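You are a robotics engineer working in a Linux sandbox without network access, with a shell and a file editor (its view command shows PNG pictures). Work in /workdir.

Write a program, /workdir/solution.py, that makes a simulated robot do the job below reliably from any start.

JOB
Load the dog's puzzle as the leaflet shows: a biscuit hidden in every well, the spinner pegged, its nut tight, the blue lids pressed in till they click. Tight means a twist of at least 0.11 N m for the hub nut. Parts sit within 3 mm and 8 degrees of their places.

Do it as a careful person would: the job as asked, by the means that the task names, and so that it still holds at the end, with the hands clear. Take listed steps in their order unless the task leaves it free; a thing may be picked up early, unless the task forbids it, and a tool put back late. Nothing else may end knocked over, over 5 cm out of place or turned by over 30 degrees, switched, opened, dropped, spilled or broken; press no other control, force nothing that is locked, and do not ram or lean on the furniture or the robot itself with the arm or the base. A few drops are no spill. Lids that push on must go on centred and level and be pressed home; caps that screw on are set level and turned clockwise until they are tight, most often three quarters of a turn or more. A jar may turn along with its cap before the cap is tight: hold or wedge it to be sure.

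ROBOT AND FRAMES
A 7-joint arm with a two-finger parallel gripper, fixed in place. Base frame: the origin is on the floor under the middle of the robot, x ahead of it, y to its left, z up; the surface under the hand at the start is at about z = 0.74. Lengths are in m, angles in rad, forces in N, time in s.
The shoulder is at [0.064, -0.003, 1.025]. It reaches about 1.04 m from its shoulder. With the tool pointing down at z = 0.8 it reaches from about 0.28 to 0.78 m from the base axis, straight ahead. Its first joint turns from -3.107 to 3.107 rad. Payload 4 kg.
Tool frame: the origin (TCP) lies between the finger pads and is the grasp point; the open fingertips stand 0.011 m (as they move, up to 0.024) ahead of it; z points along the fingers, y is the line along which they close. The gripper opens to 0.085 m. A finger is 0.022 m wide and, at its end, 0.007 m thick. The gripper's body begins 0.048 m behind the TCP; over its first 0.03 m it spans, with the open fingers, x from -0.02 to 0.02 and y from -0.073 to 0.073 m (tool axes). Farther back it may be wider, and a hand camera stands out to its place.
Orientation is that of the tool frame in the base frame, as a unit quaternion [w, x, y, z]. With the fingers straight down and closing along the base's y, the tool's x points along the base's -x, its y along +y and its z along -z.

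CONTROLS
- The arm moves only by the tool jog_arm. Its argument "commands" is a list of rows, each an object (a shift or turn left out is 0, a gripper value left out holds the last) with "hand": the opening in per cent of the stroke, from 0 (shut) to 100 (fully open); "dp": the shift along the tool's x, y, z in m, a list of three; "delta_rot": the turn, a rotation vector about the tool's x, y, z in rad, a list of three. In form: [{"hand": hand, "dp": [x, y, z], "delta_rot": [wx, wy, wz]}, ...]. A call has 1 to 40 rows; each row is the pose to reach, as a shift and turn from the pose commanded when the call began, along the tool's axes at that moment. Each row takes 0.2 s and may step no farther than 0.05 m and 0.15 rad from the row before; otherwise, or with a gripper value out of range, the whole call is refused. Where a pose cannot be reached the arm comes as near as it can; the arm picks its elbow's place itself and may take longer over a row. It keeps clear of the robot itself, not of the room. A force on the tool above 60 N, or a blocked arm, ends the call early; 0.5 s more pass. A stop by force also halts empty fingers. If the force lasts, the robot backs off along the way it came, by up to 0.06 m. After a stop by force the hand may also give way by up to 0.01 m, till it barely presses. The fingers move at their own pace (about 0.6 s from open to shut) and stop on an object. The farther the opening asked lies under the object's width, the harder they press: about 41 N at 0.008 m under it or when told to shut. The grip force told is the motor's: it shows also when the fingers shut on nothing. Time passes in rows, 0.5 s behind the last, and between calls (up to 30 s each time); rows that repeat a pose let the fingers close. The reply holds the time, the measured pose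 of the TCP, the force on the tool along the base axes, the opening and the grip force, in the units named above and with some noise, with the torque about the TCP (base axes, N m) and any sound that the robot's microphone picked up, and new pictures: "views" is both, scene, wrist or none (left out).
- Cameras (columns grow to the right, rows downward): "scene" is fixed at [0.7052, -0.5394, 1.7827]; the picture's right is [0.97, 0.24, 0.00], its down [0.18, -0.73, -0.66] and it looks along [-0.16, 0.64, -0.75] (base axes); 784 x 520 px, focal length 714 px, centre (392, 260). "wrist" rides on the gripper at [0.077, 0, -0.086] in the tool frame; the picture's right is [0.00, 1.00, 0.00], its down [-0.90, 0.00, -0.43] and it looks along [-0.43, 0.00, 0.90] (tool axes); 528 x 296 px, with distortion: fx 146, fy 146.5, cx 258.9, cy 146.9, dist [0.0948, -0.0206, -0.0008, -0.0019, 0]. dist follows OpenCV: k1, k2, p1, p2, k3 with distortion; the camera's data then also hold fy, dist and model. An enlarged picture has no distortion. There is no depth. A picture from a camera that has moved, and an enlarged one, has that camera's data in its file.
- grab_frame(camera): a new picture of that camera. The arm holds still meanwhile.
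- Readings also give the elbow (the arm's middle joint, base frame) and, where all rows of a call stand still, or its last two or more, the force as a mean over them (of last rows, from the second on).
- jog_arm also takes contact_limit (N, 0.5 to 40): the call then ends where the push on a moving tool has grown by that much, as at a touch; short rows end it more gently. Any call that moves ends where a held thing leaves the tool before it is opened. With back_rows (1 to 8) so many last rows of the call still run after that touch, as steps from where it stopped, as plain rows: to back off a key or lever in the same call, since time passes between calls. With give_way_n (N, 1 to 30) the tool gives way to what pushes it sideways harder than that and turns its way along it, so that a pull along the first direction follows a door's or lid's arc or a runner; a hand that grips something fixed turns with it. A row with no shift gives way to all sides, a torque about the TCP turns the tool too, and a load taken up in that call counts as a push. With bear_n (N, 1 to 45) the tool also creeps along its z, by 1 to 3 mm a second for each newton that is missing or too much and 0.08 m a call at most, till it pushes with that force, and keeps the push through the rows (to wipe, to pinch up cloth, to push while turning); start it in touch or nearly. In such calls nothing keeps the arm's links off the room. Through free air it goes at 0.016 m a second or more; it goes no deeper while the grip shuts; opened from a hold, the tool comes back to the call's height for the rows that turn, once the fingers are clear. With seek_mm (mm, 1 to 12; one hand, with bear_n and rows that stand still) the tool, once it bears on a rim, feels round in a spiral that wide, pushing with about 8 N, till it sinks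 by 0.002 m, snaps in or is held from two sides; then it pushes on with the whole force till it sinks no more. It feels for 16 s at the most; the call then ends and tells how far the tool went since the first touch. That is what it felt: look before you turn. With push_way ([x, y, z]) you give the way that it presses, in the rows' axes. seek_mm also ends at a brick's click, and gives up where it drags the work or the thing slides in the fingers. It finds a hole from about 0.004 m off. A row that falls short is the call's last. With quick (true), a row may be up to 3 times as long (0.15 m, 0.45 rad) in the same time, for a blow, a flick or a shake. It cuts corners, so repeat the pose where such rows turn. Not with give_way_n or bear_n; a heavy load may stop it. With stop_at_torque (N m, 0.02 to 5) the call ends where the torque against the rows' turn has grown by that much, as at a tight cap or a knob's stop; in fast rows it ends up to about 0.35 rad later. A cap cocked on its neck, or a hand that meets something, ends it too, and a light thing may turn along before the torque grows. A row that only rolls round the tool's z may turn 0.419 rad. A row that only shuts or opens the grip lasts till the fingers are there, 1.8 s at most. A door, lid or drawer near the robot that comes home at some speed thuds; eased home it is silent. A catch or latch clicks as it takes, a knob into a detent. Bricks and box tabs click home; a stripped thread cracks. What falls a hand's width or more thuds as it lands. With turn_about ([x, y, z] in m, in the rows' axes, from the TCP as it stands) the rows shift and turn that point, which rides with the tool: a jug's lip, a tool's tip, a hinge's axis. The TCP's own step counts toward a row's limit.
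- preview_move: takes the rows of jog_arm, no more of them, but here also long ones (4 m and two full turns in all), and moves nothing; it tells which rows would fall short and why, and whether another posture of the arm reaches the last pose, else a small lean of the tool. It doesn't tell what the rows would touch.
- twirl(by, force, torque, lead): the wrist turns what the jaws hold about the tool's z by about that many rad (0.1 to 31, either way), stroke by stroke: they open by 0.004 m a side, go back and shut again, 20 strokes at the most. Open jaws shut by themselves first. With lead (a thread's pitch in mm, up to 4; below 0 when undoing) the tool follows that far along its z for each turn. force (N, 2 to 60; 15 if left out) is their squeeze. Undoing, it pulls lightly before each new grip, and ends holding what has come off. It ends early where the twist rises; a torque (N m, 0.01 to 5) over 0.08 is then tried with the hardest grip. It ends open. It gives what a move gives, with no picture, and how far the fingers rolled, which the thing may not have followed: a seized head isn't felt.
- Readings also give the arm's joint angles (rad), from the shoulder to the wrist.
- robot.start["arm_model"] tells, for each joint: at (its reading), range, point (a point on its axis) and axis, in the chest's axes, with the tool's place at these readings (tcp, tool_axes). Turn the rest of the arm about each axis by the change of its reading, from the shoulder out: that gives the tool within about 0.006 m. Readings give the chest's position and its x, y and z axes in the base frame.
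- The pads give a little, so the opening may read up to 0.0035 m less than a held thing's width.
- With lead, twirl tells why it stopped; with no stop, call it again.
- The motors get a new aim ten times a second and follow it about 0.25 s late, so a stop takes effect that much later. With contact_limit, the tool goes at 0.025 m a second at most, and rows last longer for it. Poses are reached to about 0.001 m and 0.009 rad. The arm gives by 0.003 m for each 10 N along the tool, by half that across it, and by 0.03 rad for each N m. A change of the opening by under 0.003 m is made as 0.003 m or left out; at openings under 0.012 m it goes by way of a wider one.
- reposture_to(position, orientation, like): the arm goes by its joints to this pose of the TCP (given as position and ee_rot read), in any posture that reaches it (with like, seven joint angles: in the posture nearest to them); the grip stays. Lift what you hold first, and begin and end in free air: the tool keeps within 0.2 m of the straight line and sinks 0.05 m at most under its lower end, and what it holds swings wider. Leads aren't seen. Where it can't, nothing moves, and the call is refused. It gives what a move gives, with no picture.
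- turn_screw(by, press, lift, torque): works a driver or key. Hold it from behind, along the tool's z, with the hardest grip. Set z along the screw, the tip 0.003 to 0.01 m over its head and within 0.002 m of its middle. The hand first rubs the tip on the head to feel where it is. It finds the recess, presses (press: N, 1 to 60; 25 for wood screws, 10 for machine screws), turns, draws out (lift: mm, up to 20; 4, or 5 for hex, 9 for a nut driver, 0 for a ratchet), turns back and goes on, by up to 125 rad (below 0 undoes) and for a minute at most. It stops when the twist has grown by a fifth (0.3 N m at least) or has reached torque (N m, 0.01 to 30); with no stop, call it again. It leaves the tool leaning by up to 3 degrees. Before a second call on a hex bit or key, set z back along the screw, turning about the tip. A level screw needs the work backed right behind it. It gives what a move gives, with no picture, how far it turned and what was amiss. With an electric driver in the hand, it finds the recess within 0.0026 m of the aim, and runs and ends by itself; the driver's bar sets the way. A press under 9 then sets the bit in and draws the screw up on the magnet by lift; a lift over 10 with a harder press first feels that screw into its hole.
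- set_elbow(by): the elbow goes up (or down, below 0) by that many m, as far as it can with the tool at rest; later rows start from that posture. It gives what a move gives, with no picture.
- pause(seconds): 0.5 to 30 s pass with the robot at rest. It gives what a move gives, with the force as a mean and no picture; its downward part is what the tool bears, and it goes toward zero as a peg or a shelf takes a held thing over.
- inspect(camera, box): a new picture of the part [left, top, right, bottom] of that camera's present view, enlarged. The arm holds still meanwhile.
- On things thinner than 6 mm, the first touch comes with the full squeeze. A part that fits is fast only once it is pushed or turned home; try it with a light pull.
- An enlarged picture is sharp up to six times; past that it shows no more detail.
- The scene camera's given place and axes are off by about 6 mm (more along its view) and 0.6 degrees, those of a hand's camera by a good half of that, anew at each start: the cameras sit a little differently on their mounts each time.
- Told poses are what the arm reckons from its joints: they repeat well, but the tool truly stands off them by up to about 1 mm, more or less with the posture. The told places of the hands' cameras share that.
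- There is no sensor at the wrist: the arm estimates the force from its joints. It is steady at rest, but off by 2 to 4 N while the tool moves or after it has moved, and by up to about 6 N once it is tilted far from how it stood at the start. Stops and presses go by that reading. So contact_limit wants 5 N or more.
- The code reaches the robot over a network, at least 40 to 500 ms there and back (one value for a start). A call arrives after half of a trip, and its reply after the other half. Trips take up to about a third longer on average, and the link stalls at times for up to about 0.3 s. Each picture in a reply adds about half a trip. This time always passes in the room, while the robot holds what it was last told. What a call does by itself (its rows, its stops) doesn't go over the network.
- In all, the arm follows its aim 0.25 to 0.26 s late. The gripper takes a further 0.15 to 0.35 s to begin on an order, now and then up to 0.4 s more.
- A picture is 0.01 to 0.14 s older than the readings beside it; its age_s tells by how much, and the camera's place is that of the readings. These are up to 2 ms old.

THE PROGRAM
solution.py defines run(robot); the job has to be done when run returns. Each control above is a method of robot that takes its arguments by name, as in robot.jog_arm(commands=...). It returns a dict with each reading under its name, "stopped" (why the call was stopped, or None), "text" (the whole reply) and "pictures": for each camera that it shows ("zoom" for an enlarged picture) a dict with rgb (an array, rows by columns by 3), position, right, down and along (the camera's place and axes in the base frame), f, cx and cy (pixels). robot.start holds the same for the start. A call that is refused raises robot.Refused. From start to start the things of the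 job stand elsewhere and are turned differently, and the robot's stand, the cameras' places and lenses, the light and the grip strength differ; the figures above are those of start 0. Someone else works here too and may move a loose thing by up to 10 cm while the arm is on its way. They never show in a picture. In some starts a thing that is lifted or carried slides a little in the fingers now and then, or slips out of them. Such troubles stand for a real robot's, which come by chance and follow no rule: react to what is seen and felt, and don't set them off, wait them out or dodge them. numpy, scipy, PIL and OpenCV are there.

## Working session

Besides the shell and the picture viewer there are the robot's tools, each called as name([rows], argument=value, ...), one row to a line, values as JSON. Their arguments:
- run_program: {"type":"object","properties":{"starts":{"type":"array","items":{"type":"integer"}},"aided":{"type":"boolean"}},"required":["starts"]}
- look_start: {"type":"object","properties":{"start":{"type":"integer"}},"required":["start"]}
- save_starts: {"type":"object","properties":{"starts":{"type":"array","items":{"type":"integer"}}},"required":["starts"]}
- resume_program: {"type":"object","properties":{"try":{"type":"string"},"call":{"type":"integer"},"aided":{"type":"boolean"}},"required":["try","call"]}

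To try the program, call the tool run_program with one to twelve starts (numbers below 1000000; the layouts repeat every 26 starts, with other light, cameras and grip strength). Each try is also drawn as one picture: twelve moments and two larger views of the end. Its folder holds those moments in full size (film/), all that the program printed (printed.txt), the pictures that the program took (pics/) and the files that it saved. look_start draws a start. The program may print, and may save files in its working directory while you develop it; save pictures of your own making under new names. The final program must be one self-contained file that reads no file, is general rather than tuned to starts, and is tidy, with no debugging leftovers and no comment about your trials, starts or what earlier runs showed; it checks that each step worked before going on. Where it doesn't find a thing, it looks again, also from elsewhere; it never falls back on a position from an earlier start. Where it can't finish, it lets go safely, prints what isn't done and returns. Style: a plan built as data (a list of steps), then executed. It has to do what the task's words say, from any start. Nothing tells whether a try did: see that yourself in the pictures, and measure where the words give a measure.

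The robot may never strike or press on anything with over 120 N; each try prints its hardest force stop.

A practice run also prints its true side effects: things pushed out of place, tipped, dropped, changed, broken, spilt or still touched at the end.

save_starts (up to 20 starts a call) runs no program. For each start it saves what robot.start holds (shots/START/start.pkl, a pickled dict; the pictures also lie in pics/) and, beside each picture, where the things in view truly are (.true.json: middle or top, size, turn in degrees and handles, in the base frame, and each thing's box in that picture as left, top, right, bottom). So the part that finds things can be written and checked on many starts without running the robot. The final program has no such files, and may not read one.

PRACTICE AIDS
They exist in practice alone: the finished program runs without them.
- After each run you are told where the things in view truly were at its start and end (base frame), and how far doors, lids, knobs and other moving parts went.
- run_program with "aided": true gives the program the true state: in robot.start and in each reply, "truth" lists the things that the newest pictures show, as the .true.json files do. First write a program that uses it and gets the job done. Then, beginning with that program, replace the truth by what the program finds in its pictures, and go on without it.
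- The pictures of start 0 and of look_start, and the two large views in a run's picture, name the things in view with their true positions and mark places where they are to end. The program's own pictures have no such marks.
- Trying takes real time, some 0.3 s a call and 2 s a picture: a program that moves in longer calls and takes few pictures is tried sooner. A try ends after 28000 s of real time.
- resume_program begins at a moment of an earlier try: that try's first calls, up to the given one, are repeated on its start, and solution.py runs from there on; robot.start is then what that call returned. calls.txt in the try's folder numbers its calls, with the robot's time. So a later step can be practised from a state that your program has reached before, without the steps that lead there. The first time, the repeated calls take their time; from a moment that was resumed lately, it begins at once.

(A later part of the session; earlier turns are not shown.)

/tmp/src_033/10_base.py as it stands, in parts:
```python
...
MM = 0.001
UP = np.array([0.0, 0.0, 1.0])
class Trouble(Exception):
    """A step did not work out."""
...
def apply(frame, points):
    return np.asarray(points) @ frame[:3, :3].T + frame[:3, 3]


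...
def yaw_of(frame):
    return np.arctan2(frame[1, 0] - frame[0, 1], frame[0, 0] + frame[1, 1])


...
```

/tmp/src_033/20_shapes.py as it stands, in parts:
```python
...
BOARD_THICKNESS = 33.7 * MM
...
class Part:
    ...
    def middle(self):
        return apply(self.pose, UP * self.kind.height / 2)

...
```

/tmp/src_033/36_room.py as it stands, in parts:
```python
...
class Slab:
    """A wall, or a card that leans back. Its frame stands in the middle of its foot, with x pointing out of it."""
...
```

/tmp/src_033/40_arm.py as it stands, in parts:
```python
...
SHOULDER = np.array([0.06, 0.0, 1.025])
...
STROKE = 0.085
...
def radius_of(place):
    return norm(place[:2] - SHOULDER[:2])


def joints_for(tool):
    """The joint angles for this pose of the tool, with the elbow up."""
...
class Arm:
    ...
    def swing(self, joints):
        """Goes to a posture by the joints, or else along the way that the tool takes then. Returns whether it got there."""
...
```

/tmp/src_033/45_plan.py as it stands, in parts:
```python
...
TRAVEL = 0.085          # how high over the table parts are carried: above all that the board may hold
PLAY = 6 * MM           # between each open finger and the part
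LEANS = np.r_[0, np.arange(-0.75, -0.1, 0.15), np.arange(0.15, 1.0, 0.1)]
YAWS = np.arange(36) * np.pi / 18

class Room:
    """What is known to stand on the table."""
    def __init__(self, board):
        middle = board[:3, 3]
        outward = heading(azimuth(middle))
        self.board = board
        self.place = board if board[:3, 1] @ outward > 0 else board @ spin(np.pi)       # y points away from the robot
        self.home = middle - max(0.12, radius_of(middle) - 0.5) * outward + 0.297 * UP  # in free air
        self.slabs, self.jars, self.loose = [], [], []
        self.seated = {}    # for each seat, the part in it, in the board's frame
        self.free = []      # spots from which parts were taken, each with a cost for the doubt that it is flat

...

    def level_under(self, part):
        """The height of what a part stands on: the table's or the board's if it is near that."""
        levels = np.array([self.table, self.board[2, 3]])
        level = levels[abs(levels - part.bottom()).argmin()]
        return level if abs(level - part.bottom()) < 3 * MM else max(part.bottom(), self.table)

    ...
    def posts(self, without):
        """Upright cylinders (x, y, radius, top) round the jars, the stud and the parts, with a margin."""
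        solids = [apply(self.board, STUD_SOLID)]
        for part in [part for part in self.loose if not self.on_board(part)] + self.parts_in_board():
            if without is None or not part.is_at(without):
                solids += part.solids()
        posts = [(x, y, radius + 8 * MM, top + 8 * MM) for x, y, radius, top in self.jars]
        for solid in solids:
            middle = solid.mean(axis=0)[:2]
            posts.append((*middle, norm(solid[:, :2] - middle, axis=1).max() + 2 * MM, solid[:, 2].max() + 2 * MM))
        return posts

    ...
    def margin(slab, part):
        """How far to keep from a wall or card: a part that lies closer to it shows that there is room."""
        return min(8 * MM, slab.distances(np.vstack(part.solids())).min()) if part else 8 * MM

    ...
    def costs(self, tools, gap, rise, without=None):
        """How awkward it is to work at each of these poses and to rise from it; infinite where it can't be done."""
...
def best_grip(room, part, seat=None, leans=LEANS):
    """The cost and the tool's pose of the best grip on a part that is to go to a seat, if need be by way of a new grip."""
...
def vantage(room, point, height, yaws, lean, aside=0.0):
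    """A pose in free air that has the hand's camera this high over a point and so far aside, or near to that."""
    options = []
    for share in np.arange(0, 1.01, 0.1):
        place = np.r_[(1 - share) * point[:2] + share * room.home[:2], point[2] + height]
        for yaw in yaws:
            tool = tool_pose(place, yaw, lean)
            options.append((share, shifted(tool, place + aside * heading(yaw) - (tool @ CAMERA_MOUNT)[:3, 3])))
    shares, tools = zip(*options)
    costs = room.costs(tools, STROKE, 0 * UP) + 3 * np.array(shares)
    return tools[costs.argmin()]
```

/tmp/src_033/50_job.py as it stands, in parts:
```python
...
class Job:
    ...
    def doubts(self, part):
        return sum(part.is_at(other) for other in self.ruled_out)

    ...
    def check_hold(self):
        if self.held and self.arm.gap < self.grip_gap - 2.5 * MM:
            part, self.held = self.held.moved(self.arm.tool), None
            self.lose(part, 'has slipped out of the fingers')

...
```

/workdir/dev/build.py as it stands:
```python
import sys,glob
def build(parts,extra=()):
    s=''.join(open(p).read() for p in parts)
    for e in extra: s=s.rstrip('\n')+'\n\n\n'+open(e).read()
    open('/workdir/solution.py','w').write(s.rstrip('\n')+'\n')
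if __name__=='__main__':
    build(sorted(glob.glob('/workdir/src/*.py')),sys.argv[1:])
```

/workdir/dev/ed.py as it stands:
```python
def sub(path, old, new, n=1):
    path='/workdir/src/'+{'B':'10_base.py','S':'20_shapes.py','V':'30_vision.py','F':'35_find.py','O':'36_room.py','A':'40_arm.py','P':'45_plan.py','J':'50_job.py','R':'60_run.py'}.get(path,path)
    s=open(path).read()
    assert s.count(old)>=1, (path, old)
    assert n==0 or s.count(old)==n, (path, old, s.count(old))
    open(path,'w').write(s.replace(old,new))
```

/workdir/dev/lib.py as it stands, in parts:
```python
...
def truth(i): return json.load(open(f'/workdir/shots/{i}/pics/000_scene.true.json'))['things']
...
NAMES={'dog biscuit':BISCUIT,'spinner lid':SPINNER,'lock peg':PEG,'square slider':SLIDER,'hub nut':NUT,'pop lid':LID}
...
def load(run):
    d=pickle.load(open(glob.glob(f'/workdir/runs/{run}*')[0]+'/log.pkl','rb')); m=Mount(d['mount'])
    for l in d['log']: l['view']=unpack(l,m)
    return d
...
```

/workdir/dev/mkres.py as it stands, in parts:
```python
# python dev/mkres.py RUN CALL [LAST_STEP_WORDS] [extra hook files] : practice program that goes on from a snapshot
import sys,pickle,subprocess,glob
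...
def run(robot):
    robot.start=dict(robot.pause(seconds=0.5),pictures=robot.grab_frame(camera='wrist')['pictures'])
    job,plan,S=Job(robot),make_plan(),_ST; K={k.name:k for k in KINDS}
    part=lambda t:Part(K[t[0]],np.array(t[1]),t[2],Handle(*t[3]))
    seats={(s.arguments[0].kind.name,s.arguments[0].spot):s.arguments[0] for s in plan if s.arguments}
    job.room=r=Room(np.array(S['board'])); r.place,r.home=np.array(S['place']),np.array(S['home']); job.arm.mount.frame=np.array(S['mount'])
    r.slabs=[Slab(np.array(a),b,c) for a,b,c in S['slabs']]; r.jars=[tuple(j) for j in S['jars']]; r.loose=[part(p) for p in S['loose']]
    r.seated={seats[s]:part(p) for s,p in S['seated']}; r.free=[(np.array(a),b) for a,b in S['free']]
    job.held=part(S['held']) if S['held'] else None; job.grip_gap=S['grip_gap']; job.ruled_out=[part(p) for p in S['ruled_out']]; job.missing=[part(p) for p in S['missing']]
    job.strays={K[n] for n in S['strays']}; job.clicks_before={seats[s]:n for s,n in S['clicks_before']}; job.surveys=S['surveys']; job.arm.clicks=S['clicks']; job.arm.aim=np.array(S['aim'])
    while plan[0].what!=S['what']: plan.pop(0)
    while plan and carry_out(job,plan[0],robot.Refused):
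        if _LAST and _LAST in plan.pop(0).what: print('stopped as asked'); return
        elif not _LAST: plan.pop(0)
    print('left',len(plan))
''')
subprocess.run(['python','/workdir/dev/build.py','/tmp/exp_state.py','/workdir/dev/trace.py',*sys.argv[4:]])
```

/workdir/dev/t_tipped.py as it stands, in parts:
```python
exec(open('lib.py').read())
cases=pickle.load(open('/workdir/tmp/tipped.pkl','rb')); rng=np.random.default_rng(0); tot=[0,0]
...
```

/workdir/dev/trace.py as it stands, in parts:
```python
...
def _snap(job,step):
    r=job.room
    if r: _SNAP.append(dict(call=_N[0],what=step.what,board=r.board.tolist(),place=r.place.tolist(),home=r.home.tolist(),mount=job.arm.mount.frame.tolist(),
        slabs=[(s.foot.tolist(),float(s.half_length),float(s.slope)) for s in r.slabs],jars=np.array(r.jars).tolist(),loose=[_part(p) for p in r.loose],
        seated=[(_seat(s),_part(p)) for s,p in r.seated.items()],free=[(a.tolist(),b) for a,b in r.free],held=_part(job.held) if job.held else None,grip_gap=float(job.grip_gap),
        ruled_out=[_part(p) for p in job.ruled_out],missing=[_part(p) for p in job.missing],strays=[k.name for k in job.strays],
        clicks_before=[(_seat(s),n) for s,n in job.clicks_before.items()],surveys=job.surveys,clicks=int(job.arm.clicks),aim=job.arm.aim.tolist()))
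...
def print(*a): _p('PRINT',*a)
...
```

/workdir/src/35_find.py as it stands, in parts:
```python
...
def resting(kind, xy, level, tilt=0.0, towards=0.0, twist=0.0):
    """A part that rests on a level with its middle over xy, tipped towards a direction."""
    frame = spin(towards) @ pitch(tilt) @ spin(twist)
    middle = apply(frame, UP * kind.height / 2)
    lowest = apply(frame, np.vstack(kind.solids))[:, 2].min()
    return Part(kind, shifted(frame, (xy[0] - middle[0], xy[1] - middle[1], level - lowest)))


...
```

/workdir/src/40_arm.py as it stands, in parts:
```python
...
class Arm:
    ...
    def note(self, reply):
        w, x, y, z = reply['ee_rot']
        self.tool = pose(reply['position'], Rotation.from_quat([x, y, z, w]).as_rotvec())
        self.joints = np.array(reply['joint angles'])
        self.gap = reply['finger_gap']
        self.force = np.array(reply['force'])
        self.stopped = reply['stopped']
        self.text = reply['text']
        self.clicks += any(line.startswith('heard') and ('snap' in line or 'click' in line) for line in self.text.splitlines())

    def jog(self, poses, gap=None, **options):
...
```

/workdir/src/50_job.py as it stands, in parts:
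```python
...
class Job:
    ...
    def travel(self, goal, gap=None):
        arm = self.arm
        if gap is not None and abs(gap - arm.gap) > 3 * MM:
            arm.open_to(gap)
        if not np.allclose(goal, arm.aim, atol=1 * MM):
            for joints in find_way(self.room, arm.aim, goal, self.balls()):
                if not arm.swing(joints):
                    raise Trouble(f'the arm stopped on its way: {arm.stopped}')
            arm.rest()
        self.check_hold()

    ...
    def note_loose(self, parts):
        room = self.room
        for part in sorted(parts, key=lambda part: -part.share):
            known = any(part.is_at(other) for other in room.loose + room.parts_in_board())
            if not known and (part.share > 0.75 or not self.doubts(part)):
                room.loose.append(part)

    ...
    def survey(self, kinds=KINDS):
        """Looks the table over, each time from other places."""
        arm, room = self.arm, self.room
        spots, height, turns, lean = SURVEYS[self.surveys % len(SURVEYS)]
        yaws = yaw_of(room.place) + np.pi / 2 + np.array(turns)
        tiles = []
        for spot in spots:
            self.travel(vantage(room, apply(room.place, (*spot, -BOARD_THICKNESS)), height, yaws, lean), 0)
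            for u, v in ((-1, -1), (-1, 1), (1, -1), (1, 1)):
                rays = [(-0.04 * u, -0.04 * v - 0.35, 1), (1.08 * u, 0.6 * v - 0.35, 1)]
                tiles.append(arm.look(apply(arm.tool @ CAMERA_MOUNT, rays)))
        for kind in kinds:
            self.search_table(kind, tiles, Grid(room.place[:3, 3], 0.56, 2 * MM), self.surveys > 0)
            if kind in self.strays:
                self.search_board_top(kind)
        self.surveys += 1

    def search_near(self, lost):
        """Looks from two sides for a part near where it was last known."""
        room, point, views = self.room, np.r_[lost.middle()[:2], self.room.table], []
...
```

View /workdir/tmp/m.png

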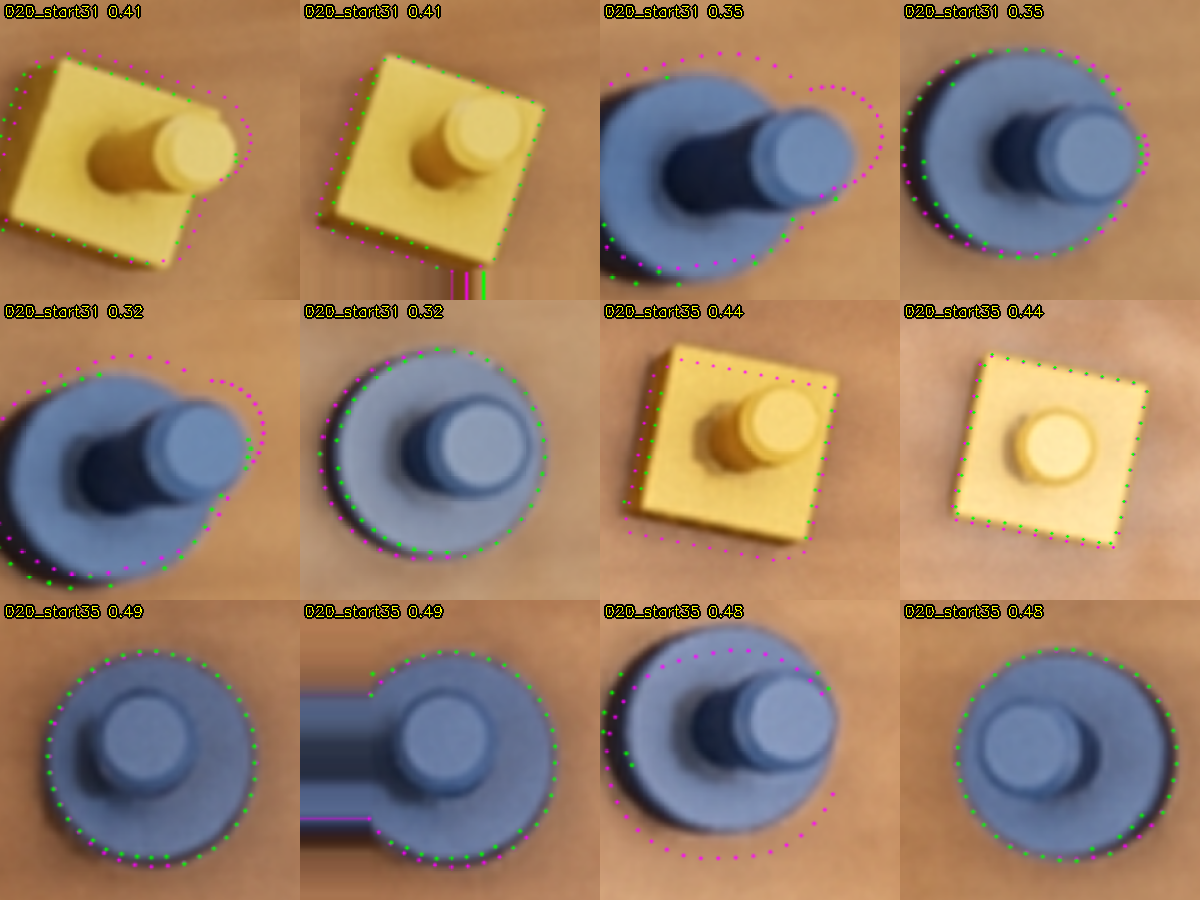

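```bash
cd /workdir; cat > /tmp/e.py <<'EOF'
exec(open('dev/ed.py').read())
sub('A','''        self.stopped = reply['stopped']
        self.text = reply['text']
''','''        self.text = reply['text']
        self.stopped = reply['stopped'] or ('out of reach' if 'out of reach' in self.text else None)
''')
sub('P','''        self.slabs, self.jars, self.loose = [], [], []
''','''        self.near_edge = -np.inf    # in the frame of that place; nothing nearer to the robot is on the table
        self.slabs, self.jars, self.loose = [], [], []
''')
sub('P','''    def level_under(self, part):''','''    def across(self, part):
        return apply(inv(self.place), part.middle())[1]

    def in_bounds(self, part):
        return self.across(part) > self.near_edge and radius_of(part.middle()) > BODY_RADIUS + 0.1

    def level_under(self, part):''')
sub('P','''PLAY = 6 * MM           # between each open finger and the part
''','''PLAY = 6 * MM           # between each open finger and the part
BODY_RADIUS = 0.17      # of the robot's own base, with a margin
''')
sub('P','''        """Upright cylinders (x, y, radius, top) round the jars, the stud and the parts, with a margin."""''','''        """Upright cylinders (x, y, radius, top) round the robot's base, the jars, the stud and the parts, with a margin."""''')
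sub('P','''        posts = [(x, y, radius + 8 * MM, top + 8 * MM) for x, y, radius, top in self.jars]
''','''        posts = [(*SHOULDER[:2], BODY_RADIUS, SHOULDER[2])]
        posts += [(x, y, radius + 8 * MM, top + 8 * MM) for x, y, radius, top in self.jars]
''')
sub('P','''    costs = room.costs(tools, STROKE, 0 * UP) + 3 * np.array(shares)
''','''    costs = room.costs(tools, STROKE, 0 * UP) + 3 * np.array(shares)
    if costs.min() == np.inf:
        raise Trouble('there is no room to look from')
''')
sub('J','''                if not arm.swing(joints):
                    raise Trouble(f'the arm stopped on its way: {arm.stopped}')
''','''                came_from = arm.joints
                if not arm.swing(joints):
                    self.check_hold()
                    why = arm.stopped
                    self.room.jars.append((*arm.tool[:2, 3], 0, arm.tool[2, 3]))     # to be kept clear of from now on
                    arm.swing(came_from)
                    raise Trouble(f'the arm stopped on its way: {why}')
''')
sub('J','''            if not known and (part.share > 0.75 or not self.doubts(part)):''','''            if room.in_bounds(part) and not known and (part.share > 0.75 or not self.doubts(part)):''')
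sub('J','''        self.surveys += 1
''','''        self.surveys += 1
        if self.surveys == 1:
            room.near_edge = min([room.across(part) for part in room.loose if part.share > 0.6], default=-np.inf) - 0.1
''')
EOF
python /tmp/e.py; grep -n "stopped" src/*.py | cut -c1-160
```

```text
src/40_arm.py:74:        self.stopped = reply['stopped'] or ('out of reach' if 'out of reach' in self.text else None)
src/40_arm.py:85:            self.aim = self.tool if self.stopped else self.aim @ steps[-1]
src/40_arm.py:86:            if self.stopped:
src/40_arm.py:109:        self.aim = self.tool if self.stopped else target
src/40_arm.py:110:        return not self.stopped
src/50_job.py:60:                    why = arm.stopped
src/50_job.py:63:                    raise Trouble(f'the arm stopped on its way: {why}')
src/50_job.py:604:            if arm.stopped:
```

```bash
cd /workdir; grep -h -B1 -A2 "left the tool" runs/0[1-3]*/trace.txt | grep -v "^ *#" | cut -c1-210 | head -60
```

```text
  set_in biscuit@(104.5, 40) t=569 call=242
    ! 243 reposture_to {} F [2.5, -6.5, -1.8] gap 0.0188 [159.1  68.5  52.8] [  -0.     0.8 -155.7] stopped: the held thing left the tool; the commanded pose is now the measured one
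PRINT put a biscuit into track well 2: the arm stopped on its way: the held thing left the tool; the commanded pose is now the measured one
recover t=570 call=243
place biscuit@(104.5, 40) t=570 call=243
--
    ! 724 jog_arm {} F [-1.7, -3.1, -0.8] gap 0.0096 [-50.1 135.6  17.5] [ -0.    0.1 -60.6] stopped in row 7: the held thing left the tool; the commanded pose is now the measured one
PRINT cover track well 1 with a slider: the slider has slipped out of the fingers
recover t=1500 call=724
--
    fit_board [0.1 0.  0. ] [0. 0. 0.]
      ! 65 jog_arm {'contact_limit': 7} F [3.0, 0.1, -0.7] gap 0.0189 [-107.3    0.5   -0.8] [ 0.1  0.5 99.8] stopped in row 9: the held thing left the tool; the commanded pose is now the measured one
    lower False off [ 0.6  0.4 -0.2] [0.4 0.1 0.2] part [-107.3    0.5   -0.8] [ 0.1  0.5 99.8]
PRINT put a biscuit into spinner well 1: the biscuit has slipped out of the fingers
--
    ! 103 jog_arm {} F [1.3, -0.2, 0.4] gap 0.022 [313.2   3.6  54.5] [ 0.1 -0.1 83.3] [S] stopped in row 12: the held thing left the tool; the commanded pose is now the measured one
PRINT put the spinner on its stud: the spinner has slipped out of the fingers
recover t=197 call=103
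--
  set_in biscuit@(18, -40) t=1523 call=708
    ! 709 reposture_to {} F [1.6, -0.5, 0.8] gap 0.0188 [-254.4  -66.2   51. ] [  0.2  -0.2 101.2] [S] stopped: the held thing left the tool; the commanded pose is now the measured one
PRINT put a biscuit into lid well 1: the arm stopped on its way: the held thing left the tool; the commanded pose is now the measured one
recover t=1525 call=709
place biscuit@(18, -40) t=1525 call=709
--
  set_in slider@(25.5, 40) t=647 call=249
    ! 250 reposture_to {} F [0.2, 3.2, 0.1] gap 0.01 [171.9 -22.2  53.4] [  0.2   0.4 160.3] [S] stopped: the held thing left the tool; the commanded pose is now the measured one
PRINT cover track well 1 with a slider: the arm stopped on its way: the held thing left the tool; the commanded pose is now the measured one
recover t=649 call=250
place slider@(25.5, 40) t=649 call=250
--
    ! 138 jog_arm {} F [-1.2, 0.4, -1.1] gap 0.0215 [294.1  42.8  24.1] [ -0.1   0.1 -93.8] [S] stopped in row 8: the held thing left the tool; the commanded pose is now the measured one
    lose <spinner [711.2 203.  798.1] [  -0.     0.1 -134.6] 0.72> has slipped out of the fingers
PRINT put the spinner on its stud: the spinner has slipped out of the fingers
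--
    measure_held -> False [ 3.7  0.4 31.1] [  4.  -10.2 -41.3] 0.88 true-est [-0.2  1.1  0.6] tilt 10
      ! 820 jog_arm {'contact_limit': 14} F [0.1, -1.4, 1.5] gap 0.0177 [-204.6  106.8   12.5] [ 0.1  2.5 82.1] [S] stopped in row 11: the held thing left the tool; the commanded pose is now the measured one
    lower False off [  7.4  -0.3 -46.3] [-0.1 -0.2 -0. ] part [-204.6  106.8   12.5] [ 0.1  2.5 82.1]
    lose <biscuit [375.2 576.9 786.5] [ 0.9  2.2 41.5] 0.88> has slipped out of the fingers
```

```bash
cd /workdir; cat > /tmp/e.py <<'EOF'
exec(open('dev/ed.py').read())
sub('J','''                came_from = arm.joints
''','''                came_from = joints_for(arm.aim)
''')
sub('J','''                    self.room.jars.append((*arm.tool[:2, 3], 0, arm.tool[2, 3]))     # to be kept clear of from now on
''','''                    self.room.bumps.append(arm.tool[:3, 3])
''')
sub('P','''        self.slabs, self.jars, self.loose = [], [], []
''','''        self.slabs, self.jars, self.loose = [], [], []
        self.bumps = []     # places at which the arm was stopped on its way
''')
sub('P','''        posts = [(*SHOULDER[:2], BODY_RADIUS, SHOULDER[2])]
''','''        posts = [(*SHOULDER[:2], BODY_RADIUS, SHOULDER[2])] + [(x, y, 8 * MM, z + 8 * MM) for x, y, z in self.bumps]
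''')
s=open('dev/trace.py').read().replace("board=r.board.tolist(),place","near_edge=float(max(r.near_edge,-9)),board=r.board.tolist(),place"); open('dev/trace.py','w').write(s)
s=open('dev/mkres.py').read().replace("job.arm.mount.frame=np.array(S['mount'])","job.arm.mount.frame=np.array(S['mount']); r.near_edge=S.get('near_edge',-0.33)"); open('dev/mkres.py','w').write(s)
EOF
python /tmp/e.py; cd dev; cat > /tmp/t.py <<'EOF'
exec(open('lib.py').read())
# do the fixed tours keep clear of the new post, and can each part still be gripped?
for c in sorted(glob.glob('/workdir/tmp/tiles_*')):
    T,mount,board,slabs,jars=pickle.load(open(c,'rb')); st=int(c.split('start')[1][:-4]); room=Room(board); room.slabs,room.jars=[Slab(*s) for s in slabs],jars
    out=[]
    for R in (0.0,0.17):
        BODY_RADIUS=R; P=[]
        for spots,height,turns,lean in SURVEYS_:
            yaws = yaw_of(room.place) + np.pi / 2 + np.array(turns)
            P+=[vantage(room, apply(room.place, (*spot, -BOARD_THICKNESS)), height, yaws, lean)[:3,3] for spot in spots]
        C=[best_grip(room,resting(NAMES[t['name']],t['centre'],room.table))[0] for t in truth(st%26) if t['name'] in NAMES and radius_of(np.array(t['centre']))<0.42]
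        out.append((np.array(P),np.array(C)))
    print(st,'moved',norm(out[0][0]-out[1][0],axis=1).max().round(3),'min r',min(radius_of(p) for p in out[1][0]).round(2),'grip cost change',abs(out[0][1]-out[1][1]).max().round(2) if len(out[0][1]) else '')
EOF
sed -i "s/^exec(open('lib.py').read())/exec(open('lib.py').read().replace('SURVEYS={','SURVEYS_=SURVEYS; SURVEYS={'))/" /tmp/t.py; python /tmp/t.py
```

```text
26 moved 0.0 min r 0.34 grip cost change 0.0
27 moved 0.0 min r 0.28 grip cost change 0.0
29 moved 0.0 min r 0.43 grip cost change 
31 moved 0.0 min r 0.28 grip cost change 0.0
33 moved 0.0 min r 0.32 grip cost change 0.0
35 moved 0.0 min r 0.37 grip cost change 
38 moved 0.0 min r 0.41 grip cost change 
51 moved 0.0 min r 0.37 grip cost change 
11 moved 0.0 min r 0.31 grip cost change 0.0
13 moved 0.0 min r 0.28 grip cost change 0.0
2 moved 0.0 min r 0.33 grip cost change 0.0
4 moved 0.0 min r 0.32 grip cost change 0.0
6 moved 0.0 min r 0.36 grip cost change 0.0
7 moved 0.0 min r 0.32 grip cost change 0.0
8 moved 0.0 min r 0.26 grip cost change 0.0
9 moved 0.0 min r 0.37 grip cost change 
10 moved 0.0 min r 0.23 grip cost change 0.0
14 moved 0.0 min r 0.36 grip cost change 0.0
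15 moved 0.0 min r 0.3 grip cost change 0.0
16 moved 0.0 min r 0.29 grip cost change 0.0
17 moved 0.0 min r 0.31 grip cost change 0.0
18 moved 0.0 min r 0.31 grip cost change 0.0
19 moved 0.0 min r 0.4 grip cost change 
20 moved 0.0 min r 0.32 grip cost change 0.0
21 moved 0.0 min r 0.3 grip cost change 0.0
22 moved 0.0 min r 0.3 grip cost change 0.0
23 moved 0.0 min r 0.38 grip cost change 0.0
24 moved 0.0 min r 0.35 grip cost change 0.0
```

```bash
cd /workdir; python dev/build.py dev/trace.py dev/drops.py; python -c "import ast;ast.parse(open('/workdir/solution.py').read())"
```

```text
(no output)
```

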